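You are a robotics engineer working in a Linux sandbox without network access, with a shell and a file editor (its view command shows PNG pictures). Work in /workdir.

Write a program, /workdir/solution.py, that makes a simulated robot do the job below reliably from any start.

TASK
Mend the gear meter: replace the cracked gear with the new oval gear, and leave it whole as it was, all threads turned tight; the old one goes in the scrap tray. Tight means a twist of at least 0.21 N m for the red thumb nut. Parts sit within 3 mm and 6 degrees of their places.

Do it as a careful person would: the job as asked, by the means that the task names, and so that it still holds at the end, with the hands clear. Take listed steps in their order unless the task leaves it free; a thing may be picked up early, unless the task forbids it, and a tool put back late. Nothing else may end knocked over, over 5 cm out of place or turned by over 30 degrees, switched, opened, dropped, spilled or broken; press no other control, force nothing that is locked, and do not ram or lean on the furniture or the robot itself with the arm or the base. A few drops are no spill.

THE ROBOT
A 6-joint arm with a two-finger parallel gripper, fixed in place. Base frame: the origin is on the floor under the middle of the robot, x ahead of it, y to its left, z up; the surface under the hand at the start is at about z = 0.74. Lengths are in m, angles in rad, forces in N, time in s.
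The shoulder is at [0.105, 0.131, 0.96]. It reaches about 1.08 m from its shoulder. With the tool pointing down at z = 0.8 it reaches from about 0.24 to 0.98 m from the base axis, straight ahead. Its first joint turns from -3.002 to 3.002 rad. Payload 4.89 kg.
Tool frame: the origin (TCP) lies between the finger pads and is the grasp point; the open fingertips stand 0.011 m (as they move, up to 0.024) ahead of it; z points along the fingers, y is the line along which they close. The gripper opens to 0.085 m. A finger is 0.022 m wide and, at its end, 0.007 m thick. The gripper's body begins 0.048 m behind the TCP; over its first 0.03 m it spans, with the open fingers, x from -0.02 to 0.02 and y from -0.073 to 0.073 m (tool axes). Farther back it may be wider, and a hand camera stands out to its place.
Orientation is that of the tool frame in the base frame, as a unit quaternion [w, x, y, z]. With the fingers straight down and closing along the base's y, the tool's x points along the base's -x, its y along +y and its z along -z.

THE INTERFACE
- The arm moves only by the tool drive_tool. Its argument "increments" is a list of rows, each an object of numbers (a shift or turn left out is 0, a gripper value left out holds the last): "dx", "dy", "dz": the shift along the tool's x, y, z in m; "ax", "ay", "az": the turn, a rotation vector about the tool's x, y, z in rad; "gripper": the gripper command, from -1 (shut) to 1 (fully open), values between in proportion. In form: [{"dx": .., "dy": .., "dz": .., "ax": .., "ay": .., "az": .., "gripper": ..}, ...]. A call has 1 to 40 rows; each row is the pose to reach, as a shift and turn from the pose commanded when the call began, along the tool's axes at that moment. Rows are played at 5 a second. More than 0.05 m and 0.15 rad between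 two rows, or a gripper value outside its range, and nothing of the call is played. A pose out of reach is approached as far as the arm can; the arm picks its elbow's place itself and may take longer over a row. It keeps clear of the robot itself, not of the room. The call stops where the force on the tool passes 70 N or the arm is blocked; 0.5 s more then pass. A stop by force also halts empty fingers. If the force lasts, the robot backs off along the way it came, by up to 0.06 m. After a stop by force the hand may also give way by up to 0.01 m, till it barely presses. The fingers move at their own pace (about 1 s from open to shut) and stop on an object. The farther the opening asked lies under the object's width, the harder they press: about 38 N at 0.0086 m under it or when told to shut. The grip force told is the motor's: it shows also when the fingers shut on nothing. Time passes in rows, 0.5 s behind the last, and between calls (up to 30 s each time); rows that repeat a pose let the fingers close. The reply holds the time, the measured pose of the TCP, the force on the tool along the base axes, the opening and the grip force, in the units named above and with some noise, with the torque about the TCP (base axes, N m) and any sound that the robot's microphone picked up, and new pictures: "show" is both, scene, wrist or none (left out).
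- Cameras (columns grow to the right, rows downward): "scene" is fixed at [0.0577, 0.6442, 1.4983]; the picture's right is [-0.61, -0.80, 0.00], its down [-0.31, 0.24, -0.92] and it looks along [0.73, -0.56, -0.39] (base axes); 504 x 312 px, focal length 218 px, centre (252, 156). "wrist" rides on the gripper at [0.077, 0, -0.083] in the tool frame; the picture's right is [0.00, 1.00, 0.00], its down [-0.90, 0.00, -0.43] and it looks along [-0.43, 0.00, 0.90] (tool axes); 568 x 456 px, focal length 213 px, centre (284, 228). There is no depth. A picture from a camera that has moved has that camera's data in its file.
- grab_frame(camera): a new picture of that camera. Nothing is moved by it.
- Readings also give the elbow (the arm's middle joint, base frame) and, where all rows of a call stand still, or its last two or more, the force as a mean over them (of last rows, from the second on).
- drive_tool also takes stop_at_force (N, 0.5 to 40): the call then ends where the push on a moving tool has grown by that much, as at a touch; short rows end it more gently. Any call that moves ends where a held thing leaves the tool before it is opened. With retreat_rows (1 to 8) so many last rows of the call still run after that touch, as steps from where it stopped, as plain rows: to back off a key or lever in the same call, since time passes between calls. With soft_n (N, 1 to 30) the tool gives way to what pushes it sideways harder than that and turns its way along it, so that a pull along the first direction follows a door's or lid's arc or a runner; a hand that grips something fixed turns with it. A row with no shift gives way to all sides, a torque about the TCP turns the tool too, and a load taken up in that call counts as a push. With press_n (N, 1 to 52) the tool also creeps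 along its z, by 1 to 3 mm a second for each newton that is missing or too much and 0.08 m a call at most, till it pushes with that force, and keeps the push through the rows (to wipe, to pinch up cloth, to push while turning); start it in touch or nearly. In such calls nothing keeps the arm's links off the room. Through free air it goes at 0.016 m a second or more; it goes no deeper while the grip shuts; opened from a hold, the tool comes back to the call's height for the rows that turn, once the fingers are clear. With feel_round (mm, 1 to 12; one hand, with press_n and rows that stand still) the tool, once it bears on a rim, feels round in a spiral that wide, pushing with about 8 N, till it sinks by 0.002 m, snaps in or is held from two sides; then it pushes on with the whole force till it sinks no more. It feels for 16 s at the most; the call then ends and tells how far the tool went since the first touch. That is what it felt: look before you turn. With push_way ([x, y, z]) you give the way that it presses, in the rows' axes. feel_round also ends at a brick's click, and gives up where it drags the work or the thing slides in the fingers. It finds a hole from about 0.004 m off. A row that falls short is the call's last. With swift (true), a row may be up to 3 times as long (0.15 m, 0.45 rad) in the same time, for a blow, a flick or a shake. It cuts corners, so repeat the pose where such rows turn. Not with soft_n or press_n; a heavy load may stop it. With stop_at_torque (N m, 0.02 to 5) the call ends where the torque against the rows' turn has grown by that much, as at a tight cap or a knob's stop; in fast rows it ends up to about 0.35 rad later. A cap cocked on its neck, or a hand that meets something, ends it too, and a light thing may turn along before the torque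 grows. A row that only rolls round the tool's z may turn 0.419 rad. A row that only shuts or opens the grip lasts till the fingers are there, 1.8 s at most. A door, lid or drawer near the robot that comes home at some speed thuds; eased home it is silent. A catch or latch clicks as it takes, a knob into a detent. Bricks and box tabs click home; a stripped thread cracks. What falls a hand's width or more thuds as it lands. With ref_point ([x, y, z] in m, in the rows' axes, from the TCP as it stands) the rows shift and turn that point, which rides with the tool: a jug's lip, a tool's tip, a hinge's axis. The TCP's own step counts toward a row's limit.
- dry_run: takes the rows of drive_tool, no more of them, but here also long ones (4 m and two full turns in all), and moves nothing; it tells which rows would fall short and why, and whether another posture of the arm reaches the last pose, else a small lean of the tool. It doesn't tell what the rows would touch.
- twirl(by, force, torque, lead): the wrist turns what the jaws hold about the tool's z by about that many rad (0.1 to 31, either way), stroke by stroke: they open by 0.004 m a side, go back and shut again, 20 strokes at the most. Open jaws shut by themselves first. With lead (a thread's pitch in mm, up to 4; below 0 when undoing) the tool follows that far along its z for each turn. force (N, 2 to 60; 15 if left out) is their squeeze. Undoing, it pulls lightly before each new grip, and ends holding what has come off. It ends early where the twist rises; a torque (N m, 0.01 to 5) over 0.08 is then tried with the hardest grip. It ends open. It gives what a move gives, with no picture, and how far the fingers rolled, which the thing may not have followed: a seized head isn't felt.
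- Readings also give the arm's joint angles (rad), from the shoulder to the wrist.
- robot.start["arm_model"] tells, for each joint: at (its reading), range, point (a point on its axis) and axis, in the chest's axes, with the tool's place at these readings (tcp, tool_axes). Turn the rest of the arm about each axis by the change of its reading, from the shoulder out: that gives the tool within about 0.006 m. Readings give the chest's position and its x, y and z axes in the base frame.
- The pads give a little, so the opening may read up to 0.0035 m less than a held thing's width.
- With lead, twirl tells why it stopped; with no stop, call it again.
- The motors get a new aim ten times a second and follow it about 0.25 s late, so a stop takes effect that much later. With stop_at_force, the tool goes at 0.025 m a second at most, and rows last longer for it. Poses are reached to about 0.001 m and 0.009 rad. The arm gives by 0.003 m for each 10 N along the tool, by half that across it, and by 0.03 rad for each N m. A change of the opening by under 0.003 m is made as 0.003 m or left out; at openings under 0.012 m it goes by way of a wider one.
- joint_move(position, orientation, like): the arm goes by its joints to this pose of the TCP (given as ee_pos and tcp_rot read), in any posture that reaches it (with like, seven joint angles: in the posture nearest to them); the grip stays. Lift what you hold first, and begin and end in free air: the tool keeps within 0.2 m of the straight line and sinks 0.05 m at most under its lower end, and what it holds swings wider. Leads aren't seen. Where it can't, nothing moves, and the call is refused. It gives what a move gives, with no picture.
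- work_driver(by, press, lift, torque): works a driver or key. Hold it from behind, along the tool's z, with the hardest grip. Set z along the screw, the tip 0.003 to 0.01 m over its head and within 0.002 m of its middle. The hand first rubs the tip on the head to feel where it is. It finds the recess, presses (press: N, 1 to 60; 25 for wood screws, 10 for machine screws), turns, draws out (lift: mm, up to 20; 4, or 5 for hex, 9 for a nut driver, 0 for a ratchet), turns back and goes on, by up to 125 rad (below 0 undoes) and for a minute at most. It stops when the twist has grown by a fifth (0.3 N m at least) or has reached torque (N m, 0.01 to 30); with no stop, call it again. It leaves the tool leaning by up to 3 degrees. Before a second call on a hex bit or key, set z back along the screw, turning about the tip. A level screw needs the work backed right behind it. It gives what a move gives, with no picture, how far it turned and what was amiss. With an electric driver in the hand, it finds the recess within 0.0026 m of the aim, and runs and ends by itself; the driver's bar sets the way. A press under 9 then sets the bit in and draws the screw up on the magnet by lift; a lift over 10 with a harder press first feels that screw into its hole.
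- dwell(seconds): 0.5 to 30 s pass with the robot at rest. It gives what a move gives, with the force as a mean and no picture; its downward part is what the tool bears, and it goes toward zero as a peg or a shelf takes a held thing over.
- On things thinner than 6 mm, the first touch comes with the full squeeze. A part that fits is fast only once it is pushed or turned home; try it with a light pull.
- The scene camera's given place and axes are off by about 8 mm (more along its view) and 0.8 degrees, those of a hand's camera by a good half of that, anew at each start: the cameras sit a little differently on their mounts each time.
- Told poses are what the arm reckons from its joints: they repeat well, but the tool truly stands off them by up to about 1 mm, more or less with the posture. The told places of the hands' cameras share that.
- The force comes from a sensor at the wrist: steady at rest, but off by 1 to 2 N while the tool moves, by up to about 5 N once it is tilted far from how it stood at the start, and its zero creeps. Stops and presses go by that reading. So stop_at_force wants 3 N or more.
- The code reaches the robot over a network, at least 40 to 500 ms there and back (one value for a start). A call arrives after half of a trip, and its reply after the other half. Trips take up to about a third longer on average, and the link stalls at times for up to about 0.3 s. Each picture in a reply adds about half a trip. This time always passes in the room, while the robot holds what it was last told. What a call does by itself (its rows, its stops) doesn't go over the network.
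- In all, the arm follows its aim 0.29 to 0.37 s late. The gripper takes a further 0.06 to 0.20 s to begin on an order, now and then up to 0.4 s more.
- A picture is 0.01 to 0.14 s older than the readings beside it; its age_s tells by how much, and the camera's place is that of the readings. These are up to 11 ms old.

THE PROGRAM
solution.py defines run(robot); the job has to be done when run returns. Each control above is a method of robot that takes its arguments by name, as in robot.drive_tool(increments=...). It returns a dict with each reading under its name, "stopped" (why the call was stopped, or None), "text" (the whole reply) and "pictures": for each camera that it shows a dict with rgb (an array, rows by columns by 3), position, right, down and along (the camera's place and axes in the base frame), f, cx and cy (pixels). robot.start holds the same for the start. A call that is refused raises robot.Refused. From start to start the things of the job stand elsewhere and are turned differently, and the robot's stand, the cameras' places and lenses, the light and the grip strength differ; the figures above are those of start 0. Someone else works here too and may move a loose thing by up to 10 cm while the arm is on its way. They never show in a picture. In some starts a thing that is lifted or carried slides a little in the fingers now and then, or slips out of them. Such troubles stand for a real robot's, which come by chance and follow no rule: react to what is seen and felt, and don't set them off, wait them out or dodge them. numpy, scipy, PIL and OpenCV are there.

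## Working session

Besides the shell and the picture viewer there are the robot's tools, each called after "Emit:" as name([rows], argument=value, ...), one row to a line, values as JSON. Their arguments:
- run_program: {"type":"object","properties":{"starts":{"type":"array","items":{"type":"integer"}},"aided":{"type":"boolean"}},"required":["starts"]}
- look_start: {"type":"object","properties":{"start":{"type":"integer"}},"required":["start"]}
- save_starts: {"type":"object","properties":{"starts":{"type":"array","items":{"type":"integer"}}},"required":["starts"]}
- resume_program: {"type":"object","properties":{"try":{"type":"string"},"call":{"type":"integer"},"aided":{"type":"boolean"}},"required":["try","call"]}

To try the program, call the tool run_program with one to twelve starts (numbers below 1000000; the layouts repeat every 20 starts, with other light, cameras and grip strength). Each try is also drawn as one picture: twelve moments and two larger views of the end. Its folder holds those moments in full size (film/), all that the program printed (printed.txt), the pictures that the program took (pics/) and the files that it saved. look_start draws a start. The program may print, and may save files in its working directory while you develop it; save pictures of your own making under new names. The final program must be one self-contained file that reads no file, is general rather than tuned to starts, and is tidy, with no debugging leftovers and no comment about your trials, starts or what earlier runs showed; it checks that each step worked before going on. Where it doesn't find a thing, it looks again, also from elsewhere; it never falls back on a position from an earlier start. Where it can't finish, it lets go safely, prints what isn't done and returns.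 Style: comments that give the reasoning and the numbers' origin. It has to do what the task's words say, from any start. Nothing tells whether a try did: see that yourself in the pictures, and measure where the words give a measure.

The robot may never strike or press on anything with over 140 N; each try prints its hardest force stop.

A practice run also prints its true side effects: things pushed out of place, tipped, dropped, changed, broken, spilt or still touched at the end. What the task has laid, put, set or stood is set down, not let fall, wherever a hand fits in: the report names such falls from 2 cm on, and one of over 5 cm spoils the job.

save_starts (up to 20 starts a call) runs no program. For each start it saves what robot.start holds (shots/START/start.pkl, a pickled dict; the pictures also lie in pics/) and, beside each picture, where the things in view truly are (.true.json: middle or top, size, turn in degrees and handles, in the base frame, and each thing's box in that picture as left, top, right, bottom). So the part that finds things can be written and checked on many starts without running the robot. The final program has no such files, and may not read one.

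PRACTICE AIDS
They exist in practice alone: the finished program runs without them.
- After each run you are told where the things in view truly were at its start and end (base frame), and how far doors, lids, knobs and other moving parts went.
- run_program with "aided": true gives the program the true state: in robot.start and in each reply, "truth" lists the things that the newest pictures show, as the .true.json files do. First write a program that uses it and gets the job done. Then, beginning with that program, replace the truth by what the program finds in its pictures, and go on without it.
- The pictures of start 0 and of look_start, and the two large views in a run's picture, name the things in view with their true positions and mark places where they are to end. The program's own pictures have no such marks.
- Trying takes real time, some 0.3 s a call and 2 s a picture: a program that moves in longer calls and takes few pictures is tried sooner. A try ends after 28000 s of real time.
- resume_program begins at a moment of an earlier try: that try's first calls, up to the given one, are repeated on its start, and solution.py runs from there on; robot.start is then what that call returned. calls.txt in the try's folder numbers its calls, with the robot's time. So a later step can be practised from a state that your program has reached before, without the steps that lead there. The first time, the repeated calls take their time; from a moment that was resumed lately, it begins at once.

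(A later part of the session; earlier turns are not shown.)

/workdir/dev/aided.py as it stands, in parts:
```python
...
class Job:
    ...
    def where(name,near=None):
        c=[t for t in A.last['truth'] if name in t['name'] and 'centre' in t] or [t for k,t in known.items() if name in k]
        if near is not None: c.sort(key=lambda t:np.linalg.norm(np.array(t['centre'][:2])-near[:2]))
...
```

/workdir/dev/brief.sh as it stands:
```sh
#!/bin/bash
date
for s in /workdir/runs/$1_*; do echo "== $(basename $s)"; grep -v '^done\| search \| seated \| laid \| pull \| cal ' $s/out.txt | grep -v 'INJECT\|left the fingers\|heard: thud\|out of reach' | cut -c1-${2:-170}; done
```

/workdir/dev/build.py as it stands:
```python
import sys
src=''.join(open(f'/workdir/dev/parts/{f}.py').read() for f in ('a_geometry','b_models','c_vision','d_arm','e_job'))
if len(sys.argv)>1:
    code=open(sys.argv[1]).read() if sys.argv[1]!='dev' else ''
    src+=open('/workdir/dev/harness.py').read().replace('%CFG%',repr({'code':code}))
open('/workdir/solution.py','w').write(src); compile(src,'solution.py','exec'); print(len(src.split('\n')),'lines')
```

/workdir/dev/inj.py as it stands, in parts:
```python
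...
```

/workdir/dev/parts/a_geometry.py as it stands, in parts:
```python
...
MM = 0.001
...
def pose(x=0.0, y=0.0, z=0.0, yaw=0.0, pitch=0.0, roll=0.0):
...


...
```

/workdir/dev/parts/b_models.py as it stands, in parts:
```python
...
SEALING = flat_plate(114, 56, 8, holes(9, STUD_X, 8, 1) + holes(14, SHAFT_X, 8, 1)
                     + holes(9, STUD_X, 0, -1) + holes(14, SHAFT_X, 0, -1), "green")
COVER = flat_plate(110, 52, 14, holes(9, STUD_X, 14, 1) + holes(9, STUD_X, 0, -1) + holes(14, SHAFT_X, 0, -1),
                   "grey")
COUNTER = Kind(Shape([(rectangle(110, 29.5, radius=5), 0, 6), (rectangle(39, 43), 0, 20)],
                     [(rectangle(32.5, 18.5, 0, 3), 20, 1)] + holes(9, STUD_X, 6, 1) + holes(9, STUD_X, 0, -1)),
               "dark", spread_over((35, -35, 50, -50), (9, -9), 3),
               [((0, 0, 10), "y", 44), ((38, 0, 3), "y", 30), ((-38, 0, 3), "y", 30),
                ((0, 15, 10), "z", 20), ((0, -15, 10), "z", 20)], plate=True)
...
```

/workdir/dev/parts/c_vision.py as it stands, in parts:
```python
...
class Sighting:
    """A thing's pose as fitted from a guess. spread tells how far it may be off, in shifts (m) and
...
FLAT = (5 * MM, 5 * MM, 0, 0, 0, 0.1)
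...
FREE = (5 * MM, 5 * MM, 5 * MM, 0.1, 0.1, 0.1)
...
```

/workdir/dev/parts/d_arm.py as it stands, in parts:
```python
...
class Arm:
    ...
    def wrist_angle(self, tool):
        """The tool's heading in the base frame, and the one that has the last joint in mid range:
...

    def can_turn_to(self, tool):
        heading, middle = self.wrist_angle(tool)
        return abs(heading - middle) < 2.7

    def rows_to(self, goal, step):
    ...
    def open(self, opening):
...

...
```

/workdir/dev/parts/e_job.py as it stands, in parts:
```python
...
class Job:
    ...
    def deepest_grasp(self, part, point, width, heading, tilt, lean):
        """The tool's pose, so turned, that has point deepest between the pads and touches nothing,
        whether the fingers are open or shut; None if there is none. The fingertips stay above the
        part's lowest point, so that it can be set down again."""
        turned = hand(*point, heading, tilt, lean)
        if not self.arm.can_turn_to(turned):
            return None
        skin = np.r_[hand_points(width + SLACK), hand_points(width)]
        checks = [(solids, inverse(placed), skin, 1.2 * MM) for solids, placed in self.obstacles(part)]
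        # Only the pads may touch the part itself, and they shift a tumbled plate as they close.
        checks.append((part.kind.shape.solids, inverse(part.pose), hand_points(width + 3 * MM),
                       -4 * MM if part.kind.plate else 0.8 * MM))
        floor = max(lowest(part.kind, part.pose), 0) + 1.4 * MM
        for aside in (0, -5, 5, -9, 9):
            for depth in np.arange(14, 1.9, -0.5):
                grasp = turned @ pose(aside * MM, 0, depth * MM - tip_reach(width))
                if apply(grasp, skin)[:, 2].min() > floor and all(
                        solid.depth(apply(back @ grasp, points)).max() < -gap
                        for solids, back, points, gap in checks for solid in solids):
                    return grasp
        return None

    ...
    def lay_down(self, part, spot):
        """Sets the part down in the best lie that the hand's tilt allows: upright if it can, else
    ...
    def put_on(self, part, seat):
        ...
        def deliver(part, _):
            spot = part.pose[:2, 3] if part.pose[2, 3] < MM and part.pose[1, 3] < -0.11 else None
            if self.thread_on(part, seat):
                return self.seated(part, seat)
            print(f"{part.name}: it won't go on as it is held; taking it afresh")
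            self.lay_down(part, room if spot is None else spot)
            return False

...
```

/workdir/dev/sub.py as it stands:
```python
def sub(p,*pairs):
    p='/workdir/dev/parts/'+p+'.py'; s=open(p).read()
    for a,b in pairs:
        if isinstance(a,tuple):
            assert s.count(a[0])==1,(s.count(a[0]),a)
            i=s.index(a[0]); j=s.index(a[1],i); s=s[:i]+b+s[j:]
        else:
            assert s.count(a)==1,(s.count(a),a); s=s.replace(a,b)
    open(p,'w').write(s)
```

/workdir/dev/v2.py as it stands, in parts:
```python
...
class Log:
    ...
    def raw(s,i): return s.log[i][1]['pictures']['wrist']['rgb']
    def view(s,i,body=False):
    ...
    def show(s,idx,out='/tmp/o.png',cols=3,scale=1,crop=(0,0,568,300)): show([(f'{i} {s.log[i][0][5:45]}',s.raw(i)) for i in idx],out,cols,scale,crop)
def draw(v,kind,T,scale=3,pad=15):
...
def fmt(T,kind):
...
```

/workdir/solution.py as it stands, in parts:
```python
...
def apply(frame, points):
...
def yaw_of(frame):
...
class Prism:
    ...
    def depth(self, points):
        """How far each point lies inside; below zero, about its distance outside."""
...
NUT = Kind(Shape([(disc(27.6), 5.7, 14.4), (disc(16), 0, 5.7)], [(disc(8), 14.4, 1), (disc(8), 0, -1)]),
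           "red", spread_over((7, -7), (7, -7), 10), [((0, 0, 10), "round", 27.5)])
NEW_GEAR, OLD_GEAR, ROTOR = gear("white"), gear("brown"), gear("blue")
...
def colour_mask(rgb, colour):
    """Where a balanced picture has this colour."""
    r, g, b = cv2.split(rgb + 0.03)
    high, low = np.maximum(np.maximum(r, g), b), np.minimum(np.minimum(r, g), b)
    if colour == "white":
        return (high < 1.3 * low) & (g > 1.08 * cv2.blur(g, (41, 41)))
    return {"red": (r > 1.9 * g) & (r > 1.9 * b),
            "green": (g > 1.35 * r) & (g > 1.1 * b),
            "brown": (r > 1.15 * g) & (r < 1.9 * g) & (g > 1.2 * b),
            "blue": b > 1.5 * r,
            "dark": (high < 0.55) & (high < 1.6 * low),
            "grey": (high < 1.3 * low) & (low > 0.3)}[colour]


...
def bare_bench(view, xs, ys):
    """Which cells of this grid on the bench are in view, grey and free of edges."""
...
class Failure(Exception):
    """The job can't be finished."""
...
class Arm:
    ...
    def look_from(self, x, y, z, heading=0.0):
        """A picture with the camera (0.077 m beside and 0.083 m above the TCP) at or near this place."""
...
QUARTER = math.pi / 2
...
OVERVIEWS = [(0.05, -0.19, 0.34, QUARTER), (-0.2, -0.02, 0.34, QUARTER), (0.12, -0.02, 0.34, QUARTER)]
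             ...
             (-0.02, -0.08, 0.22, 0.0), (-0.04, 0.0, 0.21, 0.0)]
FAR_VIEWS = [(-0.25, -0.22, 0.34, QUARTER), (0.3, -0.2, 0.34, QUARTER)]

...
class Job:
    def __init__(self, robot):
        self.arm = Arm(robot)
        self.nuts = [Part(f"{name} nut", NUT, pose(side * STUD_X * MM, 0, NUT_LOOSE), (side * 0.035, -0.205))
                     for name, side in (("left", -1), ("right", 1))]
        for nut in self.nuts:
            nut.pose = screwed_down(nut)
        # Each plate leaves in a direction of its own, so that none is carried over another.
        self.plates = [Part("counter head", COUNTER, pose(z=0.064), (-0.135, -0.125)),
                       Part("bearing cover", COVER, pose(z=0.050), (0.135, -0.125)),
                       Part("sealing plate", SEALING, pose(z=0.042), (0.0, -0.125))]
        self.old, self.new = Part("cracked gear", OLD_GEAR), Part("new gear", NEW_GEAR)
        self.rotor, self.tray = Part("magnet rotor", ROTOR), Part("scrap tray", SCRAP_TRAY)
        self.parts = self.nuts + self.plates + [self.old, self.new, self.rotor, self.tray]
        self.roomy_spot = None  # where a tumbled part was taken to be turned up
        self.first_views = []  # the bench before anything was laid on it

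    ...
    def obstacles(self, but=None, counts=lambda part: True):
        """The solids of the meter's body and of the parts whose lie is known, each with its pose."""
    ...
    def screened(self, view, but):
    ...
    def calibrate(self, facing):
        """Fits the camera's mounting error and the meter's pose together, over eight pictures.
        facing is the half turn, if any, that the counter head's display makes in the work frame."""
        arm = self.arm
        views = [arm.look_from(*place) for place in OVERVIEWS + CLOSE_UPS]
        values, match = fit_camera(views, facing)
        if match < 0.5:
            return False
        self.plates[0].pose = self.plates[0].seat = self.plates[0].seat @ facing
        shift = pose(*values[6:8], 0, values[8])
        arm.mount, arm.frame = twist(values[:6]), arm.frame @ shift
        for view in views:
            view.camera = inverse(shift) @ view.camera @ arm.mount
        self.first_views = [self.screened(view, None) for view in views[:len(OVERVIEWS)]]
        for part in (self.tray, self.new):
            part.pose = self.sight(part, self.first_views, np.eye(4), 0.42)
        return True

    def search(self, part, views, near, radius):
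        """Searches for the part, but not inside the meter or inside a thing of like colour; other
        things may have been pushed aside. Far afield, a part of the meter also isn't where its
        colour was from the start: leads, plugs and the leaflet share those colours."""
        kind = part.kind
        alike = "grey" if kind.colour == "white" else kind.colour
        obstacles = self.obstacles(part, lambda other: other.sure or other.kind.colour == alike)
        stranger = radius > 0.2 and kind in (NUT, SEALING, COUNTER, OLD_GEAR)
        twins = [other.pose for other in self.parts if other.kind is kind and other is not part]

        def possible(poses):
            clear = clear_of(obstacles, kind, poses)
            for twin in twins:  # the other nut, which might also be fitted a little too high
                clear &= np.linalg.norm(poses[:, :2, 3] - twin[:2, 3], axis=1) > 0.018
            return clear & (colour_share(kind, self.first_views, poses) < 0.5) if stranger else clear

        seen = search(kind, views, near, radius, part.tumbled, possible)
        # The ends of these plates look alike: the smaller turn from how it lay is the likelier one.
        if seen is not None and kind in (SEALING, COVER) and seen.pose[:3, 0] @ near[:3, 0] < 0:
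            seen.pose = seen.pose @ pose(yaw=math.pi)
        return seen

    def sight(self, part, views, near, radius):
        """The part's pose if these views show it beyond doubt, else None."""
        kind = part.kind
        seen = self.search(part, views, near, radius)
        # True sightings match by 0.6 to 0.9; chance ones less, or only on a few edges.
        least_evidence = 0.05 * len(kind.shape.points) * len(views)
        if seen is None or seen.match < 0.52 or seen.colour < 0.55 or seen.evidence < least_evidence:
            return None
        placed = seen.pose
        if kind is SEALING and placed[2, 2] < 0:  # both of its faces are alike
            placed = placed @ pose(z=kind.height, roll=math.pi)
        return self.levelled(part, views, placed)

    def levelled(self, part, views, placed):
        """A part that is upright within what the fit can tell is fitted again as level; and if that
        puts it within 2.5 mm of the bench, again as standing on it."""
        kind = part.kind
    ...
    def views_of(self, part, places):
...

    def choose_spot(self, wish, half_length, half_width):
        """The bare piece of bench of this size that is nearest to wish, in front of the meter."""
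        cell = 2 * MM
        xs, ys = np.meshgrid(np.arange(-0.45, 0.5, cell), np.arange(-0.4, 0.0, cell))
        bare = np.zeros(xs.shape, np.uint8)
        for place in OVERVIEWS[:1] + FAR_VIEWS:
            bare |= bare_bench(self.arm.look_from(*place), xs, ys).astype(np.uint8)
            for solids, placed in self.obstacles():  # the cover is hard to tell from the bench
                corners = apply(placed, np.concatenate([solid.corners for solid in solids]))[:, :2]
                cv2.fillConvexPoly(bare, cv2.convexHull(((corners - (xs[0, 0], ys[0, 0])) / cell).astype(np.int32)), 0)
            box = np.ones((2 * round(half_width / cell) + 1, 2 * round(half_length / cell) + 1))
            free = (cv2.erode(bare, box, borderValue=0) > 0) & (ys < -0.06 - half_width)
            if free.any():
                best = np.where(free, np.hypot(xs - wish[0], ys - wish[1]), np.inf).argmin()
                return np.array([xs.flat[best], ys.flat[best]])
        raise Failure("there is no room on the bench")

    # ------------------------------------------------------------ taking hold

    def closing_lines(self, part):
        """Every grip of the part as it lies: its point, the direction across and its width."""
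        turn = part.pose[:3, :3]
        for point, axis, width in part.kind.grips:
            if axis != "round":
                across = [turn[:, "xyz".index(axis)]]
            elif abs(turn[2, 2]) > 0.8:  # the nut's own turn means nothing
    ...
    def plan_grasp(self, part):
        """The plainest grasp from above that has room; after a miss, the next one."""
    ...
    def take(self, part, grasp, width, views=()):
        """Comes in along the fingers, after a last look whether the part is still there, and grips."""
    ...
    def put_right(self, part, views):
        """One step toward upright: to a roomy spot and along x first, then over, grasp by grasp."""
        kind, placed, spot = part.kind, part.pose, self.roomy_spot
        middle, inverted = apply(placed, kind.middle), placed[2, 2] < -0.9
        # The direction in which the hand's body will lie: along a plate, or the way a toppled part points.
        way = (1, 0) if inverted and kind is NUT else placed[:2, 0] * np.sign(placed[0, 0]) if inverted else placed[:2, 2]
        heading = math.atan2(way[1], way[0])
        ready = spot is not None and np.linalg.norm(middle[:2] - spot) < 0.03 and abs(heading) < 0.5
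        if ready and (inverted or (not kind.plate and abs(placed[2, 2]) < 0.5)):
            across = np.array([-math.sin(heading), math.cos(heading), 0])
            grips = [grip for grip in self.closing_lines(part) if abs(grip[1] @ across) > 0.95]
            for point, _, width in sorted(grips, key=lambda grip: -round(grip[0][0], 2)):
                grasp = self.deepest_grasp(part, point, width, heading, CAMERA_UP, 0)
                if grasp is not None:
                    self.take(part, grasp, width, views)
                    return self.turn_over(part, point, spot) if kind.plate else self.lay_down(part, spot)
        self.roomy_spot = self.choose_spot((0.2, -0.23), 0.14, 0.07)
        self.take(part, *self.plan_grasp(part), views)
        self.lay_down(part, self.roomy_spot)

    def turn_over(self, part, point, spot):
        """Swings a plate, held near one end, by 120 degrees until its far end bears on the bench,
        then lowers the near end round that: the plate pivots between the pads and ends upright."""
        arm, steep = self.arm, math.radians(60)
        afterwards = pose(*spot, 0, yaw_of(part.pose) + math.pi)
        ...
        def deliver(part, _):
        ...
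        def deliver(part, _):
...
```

```bash
cd /workdir; for d in runs/0*; do f=$d/out.txt; [ -f $f ] || f=$d/printed.txt; if ! grep -q INJECT $f 2>/dev/null; then n=$(grep -c "left the fingers" $f 2>/dev/null); [ "$n" != 0 ] && [ -n "$n" ] && { echo "$d: $(grep -A3 'left the fingers' $f | grep 'LOST\|search' | sed 's/  */ /g; s/ m0.*//' | cut -c1-70 | head -10 | tr '\n' '|')"; }; fi; done | cut -c1-700
```

```text
runs/016_start23:  147 search green 4 T [76.1, -131.7, 17.6] yaw -1.3 tilt 14| 155 search green 4 T [76.5, -131.7, 17.0] yaw 179.0 tilt 167| 183 search green 4 T [223.9, -247.4, 3.7] yaw -179.7 tilt 178| 283 search green 4 T [78.2, -69.9, 8.1] yaw 13.7 tilt 171| 291 search green 4 T [78.1, -69.7, 8.8] yaw 13.7 tilt 9| 346 search green 4 T [8.6, -98.4, 3.7] yaw 25.8 tilt 0|
runs/019_start106:  138 LOST sealing plate [121.7, -205.1, 102.0] yaw -0.0 tilt 0| 148 search green 4 T [74.2, -139.0, 17.1] yaw -0.7 tilt 14| 156 search green 4 T [74.5, -139.1, 16.3] yaw -0.7 tilt 13| 238 LOST new gear [11.0, 60.1, 114.7] yaw 69.7 tilt 1| 246 search white 4 T [16.9, 75.7, 15.6] yaw 96.3 tilt 0|
runs/019_start109:  132 LOST sealing plate [0.1, 0.5, 64.8] yaw 0.1 tilt 0|
runs/021_start205:  121 LOST bearing cover [134.0, -126.4, 105.7] yaw 0.1 tilt 0| 131 search grey 4 T [105.1, -99.2, 7.4] yaw 179.0 tilt 2| 139 LOST bearing cover [105.1, -99.4, 51.9] yaw -1.2 tilt 0| 150 search grey 4 T [104.1, -102.7, 7.7] yaw 2.3 tilt 2| 173 LOST sealing plate [170.8, -78.5, 103.3] yaw -0.0 tilt 0| 183 search green 4 T [119.0, -78.0, 4.3] yaw -153.0 tilt 1| 187 search green 2 [118.8, -78.3, 4.7] yaw -153.0 tilt 0| 197 LOST sealing plate [273.9, -125.6, 28.8] yaw -0.0 tilt 0| 208 search green 4 T [273.6, -116.7, 3.8] yaw 3.1 tilt 1| 340 LOST counter head [-157.1, -125.2, 108.4] yaw -0.5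 tilt 0|
runs/021_start213:  211 LOST sealing plate [133.8, -225.7, 103.0] yaw -0.1 tilt 0| 219 search green 4 T [134.1, -225.4, 3.8] yaw -0.0 tilt 1|
```

```bash
cd /workdir; grep -B8 -A8 "met something\|been moved" runs/022_start300/out.txt | cut -c1-110 | grep -v "^done"| head -50; echo; grep -B4 -A4 "been moved" runs/022_start302/out.txt | cut -c1-110; grep "PIC" runs/022_start306/trace.txt | tail -8 | cut -c1-30,90-
```

```text
    138 laid bearing cover True [134.1, -126.5, 7.0] yaw -0.2 tilt 0
    149 INJECT sealing plate
sealing plate: it left the fingers; looking again
    152 LOST sealing plate [56.4, -98.8, 102.9] yaw -0.1 tilt 0
    162 search green 4 T [56.1, -98.5, 13.3] yaw -177.7 tilt 170 m0.83 c1.00 e0.268
    176 laid sealing plate False [200.5, -239.6, 13.0] yaw 0.1 tilt 0
    187 search green 4 T [200.5, -240.7, 3.8] yaw -0.0 tilt 1 m0.82 c1.00 e0.258
sealing plate: it has been moved; looking again
    192 LOST sealing plate [200.6, -240.7, 4.0] yaw -0.0 tilt 0
    199 search green 2  [220.2, -314.9, 5.1] yaw 179.2 tilt 0 m0.83 c1.00 e0.286
    203 search green 2  [220.4, -315.8, 4.8] yaw -0.9 tilt 0 m0.79 c1.00 e0.216
    215 laid sealing plate True [-276.4, -125.9, 4.0] yaw 0.1 tilt 0
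    224 search red 2  [215.3, 49.7, 11.8] yaw -179.9 tilt 0 m0.69 c1.00 e0.127
    233 search red 1  [215.1, 50.0, 11.8] yaw -0.0 tilt 0 m0.70 c1.00 e0.144
    242 search brown 2  [215.6, 49.1, 18.9] yaw -179.5 tilt 0 m0.70 c0.94 e0.100
    248 search white 2  [-330.2, -3.6, 18.5] yaw 15.6 tilt 0 m0.65 c0.91 e0.087
    254 INJECT new gear
new gear: it left the fingers; looking again
    257 LOST new gear [-172.8, -1.6, 114.6] yaw 8.1 tilt 0
    265 search white 4 T [-245.4, 70.3, 17.2] yaw -91.4 tilt 83 m0.69 c1.00 e0.082
    273 search white 4 T [-246.2, 70.2, 18.0] yaw -90.8 tilt 84 m0.73 c0.97 e0.119
new gear: the fingers met something; looking again
    282 LOST new gear [-246.2, 70.2, 18.0] yaw -90.8 tilt 84
    291 search white 4 T [-246.0, 70.4, 17.8] yaw -90.0 tilt 83 m0.74 c0.97 e0.122
new gear: the fingers met something; looking again
    299 LOST new gear [-246.0, 70.4, 17.8] yaw -90.0 tilt 83
    308 search white 4 T [-246.5, 70.5, 18.6] yaw -90.7 tilt 84 m0.70 c0.98 e0.111
    316 INJECT new gear
new gear: it left the fingers; looking again
    319 LOST new gear [-246.6, 70.1, 49.4] yaw -90.7 tilt 84
    328 search white 4 T [-233.1, 62.7, 17.5] yaw -44.6 tilt 88 m0.72 c0.98 e0.117
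    341 laid new gear False [199.9, -243.6, 13.6] yaw 90.0 tilt 90
    351 search white 4 T [199.0, -244.3, 11.5] yaw -90.3 tilt 90 m0.77 c0.95 e0.139

    416 search green 4 T [282.1, -128.6, 3.6] yaw 179.8 tilt 180 m0.85 c1.00 e0.272
    436 seated sealing plate [0.2, 0.4, 0.5, 9.4, -2.5, -1.0] m0.80 c1.00
done: put back the sealing plate
    442 search grey 2  [134.6, -125.3, 9.1] yaw 180.0 tilt 0 m0.82 c1.00 e0.196
bearing cover: it has been moved; looking again
    447 LOST bearing cover [134.9, -125.2, 7.0] yaw -0.0 tilt 0
    452 search grey 2  [64.8, -107.1, 8.8] yaw -178.0 tilt 0 m0.82 c1.00 e0.178
    456 search grey 2  [64.1, -106.7, 8.0] yaw 1.9 tilt 0 m0.85 c1.00 e0.209
    461 INJECT bearing cover
191 595 look<look_from<choose_w85.1  PIC34
193 599 look<look_from<views_o5.1  PIC35
195 602 look<look_from<views_o5.1  PIC36
197 606 look<look_from<views_o85.1  PIC37
199 609 look<look_from<views_ow85.1  PIC38
201 616 look<look_from<choose_7] w85.1  PIC39
203 620 look<look_from<choose_ 0.7] w85.1  PIC40
205 626 look<look_from<choose_.5] w85.1  PIC41
```

```bash
cd /workdir; cat > /tmp/a.py <<'E'
exec(open('/workdir/dev/v2.py').read())
import glob,re,os
K={'green':SEALING,'dark':COUNTER,'grey':COVER}
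for d in sorted(glob.glob('/workdir/runs/0[12]*')):
    if not os.path.exists(d+'/log2.pkl'): continue
    name=os.path.basename(d); L=None
    pics=[(int(l.split()[0]),int(l.split('PIC')[1])) for l in open(d+'/trace.txt') if 'PIC' in l]
    for l in open(d+'/out.txt'):
        m=re.match(r'\s+(\d+) search (\w+) (\d) T \[(.*)\] yaw (\S+) tilt (\d+) m(\S+) c(\S+) e(\S+)',l)
        if not m or m[2] not in K: continue
        n,c,k=int(m[1]),m[2],int(m[3]); mid=np.array(eval('['+m[4]+']'))*MM
        if not 2<=int(m[6])<=11 or float(m[7])<0.6: continue
        L=L or Log(name)
        kind=K[c]; T=pose(*mid[:2],0,math.radians(float(m[5])))
        vs=[L.view(i,True) for _,i in [p for p in pics if p[0]<=n][-k:]]
        s=Sighting(kind,vs,T,FLAT)
        print(name,n,c,m[4],'tilt',m[6],'free',m[7],'flat %.2f'%s.match)
E
python3 /tmp/a.py
```

```text
016_start23 291 green 78.1, -69.7, 8.8 tilt 9 free 0.80 flat 0.60
020_start111 211 grey 169.9, -242.5, 7.8 tilt 4 free 0.80 flat 0.78
020_start112 361 green -110.6, -60.2, 9.4 tilt 5 free 0.87 flat 0.63
020_start112 390 green -110.5, -60.3, 9.0 tilt 5 free 0.88 flat 0.67
020_start114 245 grey 170.3, -228.5, 8.2 tilt 3 free 0.81 flat 0.79
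020_start114 418 grey 135.0, -122.4, 8.0 tilt 2 free 0.83 flat 0.81
020_start114 435 grey 107.7, -100.9, 7.7 tilt 2 free 0.82 flat 0.82
021_start205 131 grey 105.1, -99.2, 7.4 tilt 2 free 0.83 flat 0.82
021_start205 150 grey 104.1, -102.7, 7.7 tilt 2 free 0.83 flat 0.81
022_start302 473 grey 63.6, -105.3, 7.7 tilt 2 free 0.80 flat 0.80
022_start304 183 grey 159.9, -229.2, 8.2 tilt 2 free 0.83 flat 0.81
022_start304 250 green 203.2, -241.4, 3.9 tilt 2 free 0.84 flat 0.83
022_start304 380 green -71.9, -69.9, 9.0 tilt 9 free 0.85 flat 0.66
022_start306 199 grey 174.8, -233.0, 10.2 tilt 6 free 0.73 flat 0.64
```

```bash
cd /workdir; cat > /tmp/a.py <<'E'
exec(open('/workdir/dev/v2.py').read())
L=Log('022_start306')
vs=[L.view(i,True) for i in (35,36,37,38)]
s=Sighting(COVER,vs,pose(0.175,-0.233),FLAT); print(fmt(s.pose,COVER),s.match)
f=Sighting(COVER,vs,pose(0.175,-0.233),FREE); print(fmt(f.pose,COVER),f.match)
show([(str(i),draw(v,COVER,s.pose,2)) for i,v in enumerate(vs)]+[('r',draw(v,COVER,s.pose@pose(z=0.0),2,15)*0+cv2.resize(v.raw[:300],draw(v,COVER,s.pose,2).shape[1::-1])) for v in vs[:0]],'/tmp/o.png',4)
E
python3 /tmp/a.py
```

```text
[175.4, -232.2, 7.0] yaw -0.3 tilt 0 0.6428585196418221
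[174.8, -233.0, 10.2] yaw -0.2 tilt 6 0.7328526146913084
```

View /tmp/o.png

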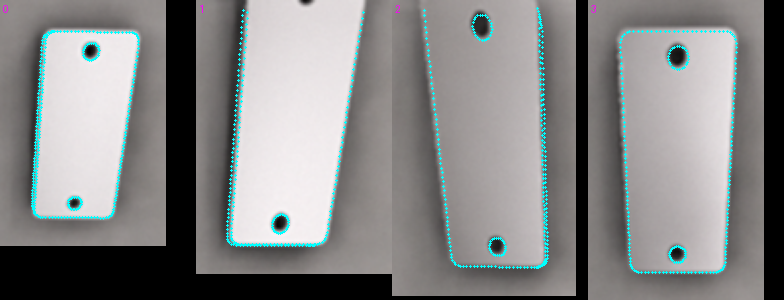

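```bash
cd /workdir; cat > /tmp/e.py <<'E'
exec(open('/workdir/dev/sub.py').read())
sub('c_vision',
('''    return {"red": (r > 1.9 * g) & (r > 1.9 * b),''','''    return {"red": (r > 1.5 * g) & (r - g > 3 * np.abs(g - b)),  # by hue, since a sheen turns it pink'''),
('''"dark": (high < 0.55) & (high < 1.6 * low)''','''"dark": (high < 0.6) & (high < 1.6 * low)'''))
sub('e_job',
('''FAR_VIEWS = [(-0.25, -0.22, 0.34, QUARTER), (0.3, -0.2, 0.34, QUARTER)]''',
 '''FAR_VIEWS = [(-0.28, -0.18, 0.34, 0.0), (0.15, -0.18, 0.34, 0.0)]'''),
('''        self.first_views = []  # the bench before anything was laid on it''',
 '''        self.first_views = []  # the bench round the meter before anything was laid on it'''),
('''        self.first_views = [self.screened(view, None) for view in views[:len(OVERVIEWS)]]
        for part in (self.tray, self.new):
            part.pose = self.sight(part, self.first_views, np.eye(4), 0.42)
        return True
''','''        overviews = [self.screened(view, None) for view in views[:len(OVERVIEWS)]]
        self.first_views = overviews + self.views_of(None, FAR_VIEWS)
        for part in (self.tray, self.new):
            part.pose = self.sight(part, overviews, np.eye(4), 0.42)
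        for view in self.first_views:
            view.depth[np.isfinite(view.depth)] = 0  # blanks out the meter, whose parts will move
        return True
'''),
('''        things may have been pushed aside. Far afield, a part of the meter also isn't where its
        colour was from the start: leads, plugs and the leaflet share those colours."""''',
'''        things may have been pushed aside. A lost part of the meter also isn't where its colour
        was from the start: trays, plugs and the leaflet share those colours."""'''),
('''        stranger = radius > 0.2 and kind in (NUT, SEALING, COUNTER, OLD_GEAR)''',
 '''        stranger = part.tumbled and kind in (NUT, SEALING, COUNTER, OLD_GEAR)'''),
('''            placed = placed @ pose(z=kind.height, roll=math.pi)
        return self.levelled(part, views, placed)''',
'''            placed = placed @ pose(z=kind.height, roll=math.pi)
        if kind.plate and placed[2, 2] > math.cos(0.15):  # blur merges edges, which feigns a slight tilt
            flat = Sighting(kind, views, pose(*placed[:2, 3], 0, yaw_of(placed)), FLAT)
            if flat.match > seen.match - 0.12:  # where a plate truly leans, it is 0.2 less
                return flat.pose
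        return self.levelled(part, views, placed)'''),
(('    def choose_spot(self','    # ------------------------------------------------------------ taking hold'),
'''    def choose_spot(self, wish, half_length, half_width):
        """The bare piece of bench of this size that is nearest to wish, in front of the meter.
        If more pictures show none, a smaller piece has to do."""
        cell = 2 * MM
        xs, ys = np.meshgrid(np.arange(-0.45, 0.5, cell), np.arange(-0.34, 0.0, cell))
        bare, places = np.zeros(xs.shape, np.uint8), OVERVIEWS[:1] + FAR_VIEWS
        for scale in [1] * len(places) + [0.85, 0.7, 0.55]:
            if places:
                bare |= bare_bench(self.arm.look_from(*places.pop(0)), xs, ys).astype(np.uint8)
            for solids, placed in self.obstacles():  # the cover is hard to tell from the bench
                corners = apply(placed, np.concatenate([solid.corners for solid in solids]))[:, :2]
                outline = cv2.convexHull(((corners - (xs[0, 0], ys[0, 0])) / cell).astype(np.int32))
                cv2.fillConvexPoly(bare, outline, 0)
            box = np.ones([2 * round(half * scale / cell) + 1 for half in (half_width, half_length)])
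            free = (cv2.erode(bare, box, borderValue=0) > 0) & (ys < -0.06 - half_width)
            if free.any():
                best = np.where(free, np.hypot(xs - wish[0], ys - wish[1]), np.inf).argmin()
                return np.array([xs.flat[best], ys.flat[best]])
        raise Failure("there is no room on the bench")

'''),
('''        ready = spot is not None and np.linalg.norm(middle[:2] - spot) < 0.03 and abs(heading) < 0.5
        if ready and (inverted''','''        there = spot is not None and np.linalg.norm(middle[:2] - spot) < 0.045
        if there and abs(heading) < 0.5 and (inverted'''),
('''        self.roomy_spot = self.choose_spot((0.2, -0.23), 0.14, 0.07)
''','''        if not there:
            self.roomy_spot = self.choose_spot((0.2, -0.23), 0.14, 0.07)
'''),
('''                self.take(part, *self.plan_grasp(part), views)
                if deliver(part, target):
                    return
            except Trouble as trouble:
                print(f"{part.name}: {trouble}; looking again")
''','''                self.take(part, *self.plan_grasp(part), views)
                if deliver(part, target):
                    return
            except Trouble as trouble:
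                print(f"{part.name}: {trouble}; looking again")
                part.misses += 2 * isinstance(trouble, OutOfReach)  # the same grasp would be out of reach again
'''),
)
E
python3 /tmp/e.py; python3 dev/build.py; grep -n "def rake" -A24 solution.py | head -5; grep -n "def views_of" -A3 solution.py
```

```text
1416 lines
986:    def rake(self, part):
987-        """Drags a part 4 cm toward open bench, with the shut fingertips pressed on its top."""
988-        arm, solids = self.arm, part.kind.shape.solids
989-        middle = apply(part.pose, part.kind.middle)
990-        back, down = inverse(part.pose), np.array([[0, 0, -1.0]])
868:    def views_of(self, part, places):
869-        return [self.screened(self.arm.look_from(*place), part) for place in places]
870-
871-    def look_at(self, part):
```

```bash
cd /workdir; cat > /tmp/e.py <<'E'
exec(open('/workdir/dev/sub.py').read())
sub('d_arm',
('''    def can_turn_to(self, tool):
        heading, middle = self.wrist_angle(tool)
        return abs(heading - middle) < 2.7
''','''    def radius(self, points):
        """How far these points are from the base's axis."""
        return np.linalg.norm(apply(self.frame, points)[..., :2], axis=-1)

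    def can_reach(self, tool):
        """Whether the last joint stays in its range, and the wrist (0.2 m back) off the robot's body."""
        heading, middle = self.wrist_angle(tool)
        return abs(heading - middle) < 2.7 and self.radius(apply(tool, (0, 0, -0.2))) > 0.31
'''))
sub('e_job',
('self.arm.can_turn_to(turned)','self.arm.can_reach(turned)'),
('''        bare, places = np.zeros''','''        in_reach = self.arm.radius(np.dstack([xs, ys, 0 * xs])) > 0.34
        bare, places = np.zeros'''),
('''> 0) & (ys < -0.06 - half_width)''','''> 0) & (ys < -0.06 - half_width) & in_reach'''),
('''            spot = part.pose[:2, 3] if part.pose[2, 3] < MM and part.pose[1, 3] < -0.11 else None
''',''),
('self.lay_down(part, room if spot is None else spot)','self.lay_down(part, room)'),
)
E
python3 /tmp/e.py; python3 dev/build.py dev/inj.py
```

```text
1476 lines
```

Emit:
run_program(starts=[306,309,316,318,315,319,310,308], aided=true)

```text
start 306: the program ran to its end; ended at 1363 s after 575 calls; force stops 0; side effects: none; picture: runs/023_start306/film.png
truly, at the start (base frame, m): oval gear middle [0.835, -0.095, 0.755], turned 43.0 degrees; sealing plate middle [0.72, -0.06, 0.786], turned -90.0 degrees; bearing cover middle [0.72, -0.06, 0.797], turned -90.0 degrees; counter head middle [0.72, -0.06, 0.814], turned -90.0 degrees; red thumb nut middle [0.72, -0.015, 0.818], turned -90.0 degrees; red thumb nut middle [0.72, -0.105, 0.818], turned -90.0 degrees; scrap tray top [0.77, -0.275, 0.744], turned -90.0 degrees; spanner middle [0.46, 0.095, 0.744], turned -87.0 degrees; green spares tray middle [0.77, 0.145, 0.745], turned -90.0 degrees
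truly, at the end (base frame, m): sealing plate middle [0.721, -0.06, 0.786], turned -90.0 degrees; bearing cover middle [0.721, -0.06, 0.797], turned -90.0 degrees; counter head middle [0.72, -0.06, 0.814], turned -90.0 degrees; red thumb nut middle [0.72, -0.015, 0.825], turned 165.0 degrees; red thumb nut middle [0.72, -0.105, 0.825], turned -63.0 degrees; cracked gear middle [0.771, -0.275, 0.759], turned -90.0 degrees; scrap tray top [0.77, -0.275, 0.744], turned -90.0 degrees; scrap tray middle [0.77, -0.275, 0.751], turned -90.0 degrees; gear meter leaflet middle [0.993, -0.087, 0.873], turned -97.0 degrees; spanner middle [0.46, 0.095, 0.744], turned -87.0 degrees; red plug middle [0.758, -0.46, 0.746], turned -90.0 degrees; red lead middle [0.651, -0.492, 0.743]

start 309: the program ran to its end; ended at 1372 s after 615 calls; force stops 0; side effects: none; picture: runs/023_start309/film.png
truly, at the start (base frame, m): oval gear middle [0.539, 0.086, 0.755], turned 24.0 degrees; sealing plate middle [0.62, -0.01, 0.786], turned -90.0 degrees; bearing cover middle [0.62, -0.01, 0.797], turned -90.0 degrees; counter head middle [0.62, -0.01, 0.814], turned -90.0 degrees; red thumb nut middle [0.62, 0.035, 0.818], turned -90.0 degrees; red thumb nut middle [0.62, -0.055, 0.818], turned -90.0 degrees; scrap tray top [0.67, -0.225, 0.744], turned -90.0 degrees; spanner middle [0.36, 0.145, 0.744], turned -87.0 degrees; green spares tray middle [0.67, 0.195, 0.745], turned -90.0 degrees
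truly, at the end (base frame, m): sealing plate middle [0.62, -0.01, 0.786], turned -90.0 degrees; bearing cover middle [0.621, -0.01, 0.797], turned -90.0 degrees; counter head middle [0.62, -0.01, 0.814], turned -90.0 degrees; red thumb nut middle [0.62, 0.035, 0.825], turned 165.0 degrees; red thumb nut middle [0.62, -0.055, 0.825], turned 118.0 degrees; cracked gear middle [0.67, -0.225, 0.759], turned -90.0 degrees; scrap tray top [0.67, -0.225, 0.744], turned -90.0 degrees; scrap tray middle [0.67, -0.225, 0.751], turned -90.0 degrees; gear meter leaflet middle [0.896, -0.008, 0.873], turned -88.0 degrees; green spares tray middle [0.67, 0.195, 0.745], turned -90.0 degrees; spanner middle [0.36, 0.145, 0.744], turned -87.0 degrees; red plug middle [0.658, -0.41, 0.746], turned -90.0 degrees; red lead middle [0.551, -0.442, 0.743]

start 316: the program ran to its end; ended at 1099 s after 440 calls; force stops 0; side effects: none; picture: runs/023_start316/film.png
truly, at the start (base frame, m): oval gear middle [-0.019, 0.66, 0.755], turned -64.0 degrees; sealing plate middle [0.06, 0.57, 0.786], turned 0.0 degrees; bearing cover middle [0.06, 0.57, 0.797], turned 0.0 degrees; counter head middle [0.06, 0.57, 0.814], turned 0.0 degrees; red thumb nut middle [0.015, 0.57, 0.818], turned 0.0 degrees; red thumb nut middle [0.105, 0.57, 0.818], turned 0.0 degrees; scrap tray top [0.275, 0.62, 0.744], turned 0.0 degrees; red lead middle [0.492, 0.501, 0.743]; red plug middle [0.46, 0.608, 0.746], turned 0.0 degrees; scrap tray middle [0.275, 0.62, 0.751], turned 0.0 degrees; red plug middle [0.524, 0.608, 0.746], turned 0.0 degrees; blue lead middle [0.613, 0.501, 0.743]; blue plug middle [0.58, 0.609, 0.746], turned 0.0 degrees
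truly, at the end (base frame, m): sealing plate middle [0.06, 0.57, 0.786], turned 0.0 degrees; bearing cover middle [0.06, 0.57, 0.797], turned 0.0 degrees; counter head middle [0.06, 0.57, 0.814], turned 0.0 degrees; red thumb nut middle [0.015, 0.57, 0.825], turned -138.0 degrees; red thumb nut middle [0.105, 0.57, 0.825], turned 66.0 degrees; cracked gear middle [0.275, 0.62, 0.759], turned 0.0 degrees; scrap tray top [0.275, 0.62, 0.744], turned 0.0 degrees; scrap tray middle [0.275, 0.62, 0.751], turned 0.0 degrees; gear meter leaflet middle [0.14, 0.841, 0.873], turned -7.0 degrees; green spares tray middle [-0.145, 0.62, 0.745], turned 0.0 degrees; spanner middle [-0.095, 0.31, 0.744], turned 3.0 degrees; red plug middle [0.46, 0.608, 0.746], turned 0.0 degrees; red lead middle [0.492, 0.501, 0.743]

start 318: the program ran to its end; ended at 1560 s after 713 calls; force stops 0; side effects: none; picture: runs/023_start318/film.png
truly, at the start (base frame, m): oval gear middle [0.569, 0.04, 0.755], turned 106.0 degrees; sealing plate middle [0.67, -0.06, 0.786], turned -90.0 degrees; bearing cover middle [0.67, -0.06, 0.797], turned -90.0 degrees; counter head middle [0.67, -0.06, 0.814], turned -90.0 degrees; red thumb nut middle [0.67, -0.015, 0.818], turned -90.0 degrees; red thumb nut middle [0.67, -0.105, 0.818], turned -90.0 degrees; scrap tray top [0.72, -0.275, 0.744], turned -90.0 degrees; red lead middle [0.601, -0.492, 0.743]; blue lead middle [0.602, -0.612, 0.743]; red plug middle [0.708, -0.46, 0.746], turned -90.0 degrees; red plug middle [0.708, -0.524, 0.746], turned -90.0 degrees
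truly, at the end (base frame, m): sealing plate middle [0.67, -0.06, 0.786], turned -90.0 degrees; bearing cover middle [0.67, -0.06, 0.797], turned -90.0 degrees; counter head middle [0.67, -0.06, 0.814], turned -90.0 degrees; red thumb nut middle [0.67, -0.015, 0.825], turned -24.0 degrees; red thumb nut middle [0.67, -0.105, 0.825], turned -78.0 degrees; cracked gear middle [0.72, -0.275, 0.759], turned -94.0 degrees; scrap tray top [0.72, -0.275, 0.744], turned -90.0 degrees; scrap tray middle [0.72, -0.275, 0.751], turned -90.0 degrees; gear meter leaflet middle [0.952, -0.057, 0.873], turned -86.0 degrees; green spares tray middle [0.72, 0.145, 0.745], turned -90.0 degrees; spanner middle [0.41, 0.095, 0.744], turned -87.0 degrees; red plug middle [0.708, -0.46, 0.746], turned -90.0 degrees; red lead middle [0.601, -0.492, 0.743]

start 315: the program ran to its end; ended at 1465 s after 705 calls; force stops 0; side effects: none; picture: runs/023_start315/film.png
truly, at the start (base frame, m): oval gear middle [0.668, 0.017, 0.755], turned 73.0 degrees; sealing plate middle [0.77, 0.04, 0.786], turned -90.0 degrees; bearing cover middle [0.77, 0.04, 0.797], turned -90.0 degrees; counter head middle [0.77, 0.04, 0.814], turned -90.0 degrees; red thumb nut middle [0.77, 0.085, 0.818], turned -90.0 degrees; red thumb nut middle [0.77, -0.005, 0.818], turned -90.0 degrees; scrap tray top [0.82, -0.175, 0.744], turned -90.0 degrees; spanner middle [0.51, 0.195, 0.744], turned -87.0 degrees
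truly, at the end (base frame, m): sealing plate middle [0.771, 0.04, 0.786], turned -90.0 degrees; bearing cover middle [0.771, 0.04, 0.797], turned -90.0 degrees; counter head middle [0.771, 0.04, 0.814], turned -90.0 degrees; red thumb nut middle [0.77, 0.085, 0.825], turned 10.0 degrees; red thumb nut middle [0.77, -0.005, 0.825], turned 15.0 degrees; cracked gear middle [0.818, -0.175, 0.759], turned -90.0 degrees; scrap tray top [0.82, -0.175, 0.744], turned -90.0 degrees; scrap tray middle [0.82, -0.175, 0.751], turned -90.0 degrees; gear meter leaflet middle [1.023, 0.07, 0.873], turned -92.0 degrees; green spares tray middle [0.82, 0.245, 0.745], turned -90.0 degrees; spanner middle [0.51, 0.195, 0.744], turned -87.0 degrees; red plug middle [0.808, -0.36, 0.746], turned -90.0 degrees; red lead middle [0.701, -0.392, 0.743]

start 319: the program ran to its end; ended at 1245 s after 571 calls; force stops 0; side effects: none; picture: runs/023_start319/film.png
truly, at the start (base frame, m): oval gear middle [0.754, 0.015, 0.755], turned -167.0 degrees; sealing plate middle [0.67, -0.06, 0.786], turned -90.0 degrees; bearing cover middle [0.67, -0.06, 0.797], turned -90.0 degrees; counter head middle [0.67, -0.06, 0.814], turned -90.0 degrees; red thumb nut middle [0.67, -0.015, 0.818], turned -90.0 degrees; red thumb nut middle [0.67, -0.105, 0.818], turned -90.0 degrees; scrap tray top [0.72, -0.275, 0.744], turned -90.0 degrees; scrap tray middle [0.72, -0.275, 0.751], turned -90.0 degrees; red lead middle [0.601, -0.492, 0.743]; spanner middle [0.41, 0.095, 0.744], turned -87.0 degrees; red plug middle [0.708, -0.46, 0.746], turned -90.0 degrees
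truly, at the end (base frame, m): sealing plate middle [0.671, -0.06, 0.786], turned -90.0 degrees; bearing cover middle [0.67, -0.06, 0.797], turned -90.0 degrees; counter head middle [0.671, -0.06, 0.814], turned -90.0 degrees; red thumb nut middle [0.67, -0.015, 0.825], turned -27.0 degrees; red thumb nut middle [0.344, -0.178, 0.748], turned -60.0 degrees; cracked gear middle [0.721, -0.277, 0.759], turned -89.0 degrees; scrap tray top [0.721, -0.279, 0.744], turned -89.0 degrees; scrap tray middle [0.721, -0.279, 0.751], turned -89.0 degrees; red lead middle [0.601, -0.492, 0.743]; red plug middle [0.708, -0.46, 0.746], turned -90.0 degrees; blue lead middle [0.602, -0.612, 0.743]

start 310: the program ran to its end; ended at 1438 s after 640 calls; force stops 0; side effects: none; picture: runs/023_start310/film.png
truly, at the start (base frame, m): oval gear middle [0.867, -0.179, 0.755], turned -145.0 degrees; sealing plate middle [0.77, -0.16, 0.786], turned -90.0 degrees; bearing cover middle [0.77, -0.16, 0.797], turned -90.0 degrees; counter head middle [0.77, -0.16, 0.814], turned -90.0 degrees; red thumb nut middle [0.77, -0.115, 0.818], turned -90.0 degrees; red thumb nut middle [0.77, -0.205, 0.818], turned -90.0 degrees; scrap tray top [0.774, -0.303, 0.744], turned 2.0 degrees
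truly, at the end (base frame, m): sealing plate middle [0.771, -0.16, 0.786], turned -90.0 degrees; bearing cover middle [0.77, -0.16, 0.797], turned -91.0 degrees; counter head middle [0.77, -0.16, 0.814], turned -90.0 degrees; red thumb nut middle [0.495, 0.365, 0.754], turned 109.0 degrees; red thumb nut middle [0.564, -0.194, 0.748], turned -47.0 degrees; cracked gear middle [0.775, -0.304, 0.759], turned 151.0 degrees; scrap tray top [0.774, -0.303, 0.744], turned 2.0 degrees; scrap tray middle [0.774, -0.303, 0.751], turned 2.0 degrees; spanner middle [0.51, -0.005, 0.744], turned -87.0 degrees; green spares tray middle [0.82, 0.045, 0.745], turned -90.0 degrees

start 308: the program ran to its end; ended at 1111 s after 470 calls; force stops 0; side effects: none; picture: runs/023_start308/film.png
truly, at the start (base frame, m): oval gear middle [0.855, 0.204, 0.755], turned 62.0 degrees; sealing plate middle [0.67, -0.01, 0.786], turned -90.0 degrees; bearing cover middle [0.67, -0.01, 0.797], turned -90.0 degrees; counter head middle [0.67, -0.01, 0.814], turned -90.0 degrees; red thumb nut middle [0.67, 0.035, 0.818], turned -90.0 degrees; red thumb nut middle [0.67, -0.055, 0.818], turned -90.0 degrees; scrap tray top [0.72, -0.225, 0.744], turned -90.0 degrees; scrap tray middle [0.72, -0.225, 0.751], turned -90.0 degrees; red lead middle [0.601, -0.442, 0.743]; spanner middle [0.41, 0.145, 0.744], turned -87.0 degrees
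truly, at the end (base frame, m): sealing plate middle [0.67, -0.009, 0.786], turned -90.0 degrees; bearing cover middle [0.67, -0.01, 0.797], turned -90.0 degrees; counter head middle [0.67, -0.009, 0.814], turned -90.0 degrees; red thumb nut middle [0.67, 0.035, 0.825], turned -13.0 degrees; red thumb nut middle [0.67, -0.055, 0.825], turned -38.0 degrees; cracked gear middle [0.72, -0.225, 0.759], turned -90.0 degrees; scrap tray top [0.72, -0.225, 0.744], turned -90.0 degrees; scrap tray middle [0.72, -0.225, 0.751], turned -90.0 degrees; gear meter leaflet middle [0.953, -0.082, 0.873], turned -86.0 degrees; green spares tray middle [0.72, 0.195, 0.745], turned -90.0 degrees; spanner middle [0.41, 0.145, 0.744], turned -87.0 degrees; red plug middle [0.708, -0.41, 0.746], turned -90.0 degrees; red lead middle [0.601, -0.442, 0.743]
```

```bash
cd /workdir; python3 dev/build.py; dev/brief.sh 023 | grep -v "LOST" | head -70; grep -c INJECT runs/023*/out.txt
```

```text
1421 lines
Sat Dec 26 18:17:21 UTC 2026
== 023_start306
    356 HOLD sealing plate True [  0.2   0.    3.1  -0.  -52.9   0.1]
END 559 1363.2
== 023_start308
left nut: it has been moved; looking again
END 460 1110.5
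== 023_start309
END 603 1372.3
== 023_start310
counter head: the fingers had no room, so it was drawn out; looking again
    416 text ['the tool went since the first touch: [0.0, 0.001, -0.0011]']
left nut: the arm doesn't reach there; looking again
left nut: the arm doesn't reach there; looking again
left nut: it has been moved; looking again
Stopped, because the fingers can't get at the left nut. Not done: screw on the left nut; screw on the right nut.
END 626 1438.1
== 023_start315
sealing plate: the fingers had no room, so it was drawn out; looking again
sealing plate: the fingers had no room, so it was drawn out; looking again
sealing plate: the fingers had no room, so it was drawn out; looking again
sealing plate: the fingers had no room, so it was drawn out; looking again
sealing plate: the fingers had no room, so it was drawn out; looking again
sealing plate: the fingers had no room, so it was drawn out; looking again
sealing plate: the fingers had no room, so it was drawn out; looking again
sealing plate: the fingers had no room, so it was drawn out; looking again
sealing plate: the fingers had no room, so it was drawn out; looking again
sealing plate: the fingers had no room, so it was drawn out; looking again
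sealing plate: the fingers had no room, so it was drawn out; looking again
END 699 1464.9
== 023_start316
left nut: the arm doesn't reach there; looking again
END 434 1099.2
== 023_start318
END 699 1560.2
== 023_start319
right nut: the fingers met something; looking again
right nut: the fingers met something; looking again
new gear: the fingers met something; looking again
    445 text ['the tool went since the first touch: [-0.0011, -0.0001, 0.0001]']
Stopped, because the right nut isn't to be found. Not done: screw on the right nut.
END 559 1244.5
runs/023_start306/out.txt:8
runs/023_start308/out.txt:5
runs/023_start309/out.txt:6
runs/023_start310/out.txt:7
runs/023_start315/out.txt:3
runs/023_start316/out.txt:3
runs/023_start318/out.txt:7
runs/023_start319/out.txt:6
```

```bash
cd /workdir; f() { grep -v "^done\|thud" $1 | sed 's/  */ /g; s/out of reach, approached as far as the arm can: //' | cut -c1-125; }; echo 310; f runs/023_start310/out.txt | tail -42 | awk '!/text/ || !s[substr($0,index($0,":")+2,18)]++'; echo 319; f runs/023_start319/out.txt | tail -12;  echo 315; f runs/023_start315/out.txt | grep -A2 "INJECT seal\|no room" | grep -v "^--\|no room\|LOST"| head -16; echo 316; f runs/023_start316/out.txt | grep -B6 -A4 "doesn't reach"
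```

```text
310
 568 text ['row 1 (row 1: joint 3 at its end (1 is at the shoulder); short by 0.005 m and 0.052 rad)']
 582 search red 4 T [64.5, 266.2, 63.7] yaw -21.4 tilt 140 m0.57 c1.00 e0.056
left nut: it has been moved; looking again
 591 LOST left nut [64.5, 266.2, 63.7] yaw -21.4 tilt 140
 607 search red 4 T [124.0, 409.1, -5.6] yaw -122.9 tilt 42 m0.56 c0.91 e0.069
 623 search red 4 T [117.2, 410.9, -10.8] yaw -177.4 tilt 39 m0.59 c0.96 e0.081
Stopped, because the fingers can't get at the left nut. Not done: screw on the left nut; screw on the right nut.
END 626 1438.1
319
 493 seated counter head [0.5, 0.5, -0.1, 20.3, -5.1, -2.1] m0.72 c1.00
 499 search red 2 [-35.8, -203.6, 8.0] yaw 125.4 tilt 0 m0.75 c1.00 e0.105
 518 seated left nut [-0.5, -0.6, 1.8, -0.0, -0.0, 8.5] m0.62 c1.00
 524 search red 2 [33.8, -205.2, 7.4] yaw 37.3 tilt 0 m0.76 c1.00 e0.106
 531 INJECT right nut
right nut: it left the fingers; looking again
 534 LOST right nut [41.3, -68.2, 106.3] yaw 0.1 tilt 0
 542 search red 4 T [142.7, 34.6, 57.8] yaw -57.2 tilt 67 m0.52 c1.00 e0.048
 548 search red 3 T None
 558 search red 5 T None
Stopped, because the right nut isn't to be found. Not done: screw on the right nut.
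END 559 1244.5
315
 154 INJECT sealing plate
sealing plate: it left the fingers; looking again
 194 search green 4 T [68.3, -80.7, 11.6] yaw -174.7 tilt 17 m0.82 c1.00 e0.258
 221 search green 4 T [107.6, -83.1, 11.9] yaw -0.3 tilt 18 m0.84 c1.00 e0.285
 240 search green 4 T [116.9, -78.6, 11.0] yaw 179.2 tilt 16 m0.83 c1.00 e0.262
 259 search green 4 T [122.6, -77.4, 10.7] yaw -1.0 tilt 164 m0.84 c1.00 e0.266
 278 search green 4 T [128.0, -77.0, 10.8] yaw 179.2 tilt 164 m0.82 c1.00 e0.258
 297 search green 4 T [133.0, -78.0, 10.8] yaw -1.5 tilt 16 m0.84 c1.00 e0.267
 316 search green 4 T [139.7, -79.9, 10.8] yaw 178.9 tilt 16 m0.83 c1.00 e0.263
 335 search green 4 T [153.3, -56.3, 3.8] yaw 178.5 tilt 179 m0.86 c1.00 e0.277
 459 INJECT sealing plate
sealing plate: it left the fingers; looking again
 545 search green 4 T [132.0, -165.9, 12.9] yaw -1.3 tilt 159 m0.86 c1.00 e0.293
 566 search green 4 T [131.8, -189.0, 3.7] yaw -1.4 tilt 179 m0.84 c1.00 e0.266
 581 search green 4 T [132.7, -229.2, 3.7] yaw -1.3 tilt 1 m0.86 c1.00 e0.267
316
 80 text ["row 1 (row 1: the arm would meet the robot's body; short by 0.033 m and 0.0 rad)"]
 81 text ["row 1 (row 1: the arm would meet the robot's body; short by 0.033 m and 0.0 rad)"]
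 82 search red 2 [-50.8, -310.3, 7.7] yaw 38.0 tilt 0 m0.79 c1.00 e0.130
 83 text ["row 1 (row 1: the arm would meet the robot's body; short by 0.007 m and 0.105 rad)"]
 84 text ["row 1 (row 1: the arm would meet the robot's body; short by 0.007 m and 0.105 rad)"]
 85 text ["row 1 (row 1: the arm would meet the robot's body; short by 0.007 m and 0.105 rad)"]
left nut: the arm doesn't reach there; looking again
 87 text ["row 2 (row 2: the arm would meet the robot's body; short by 0.004 m and 0.0 rad)"]
 87 LOST left nut [-50.6, -311.2, 4.6] yaw 37.9 tilt 0
 90 text ["row 8 (row 8: the arm would meet the robot's body; short by 0.02 m and 0.14 rad)"]
 91 text ["row 1 (row 1: the arm would meet the robot's body; short by 0.02 m and 0.14 rad)"]
```

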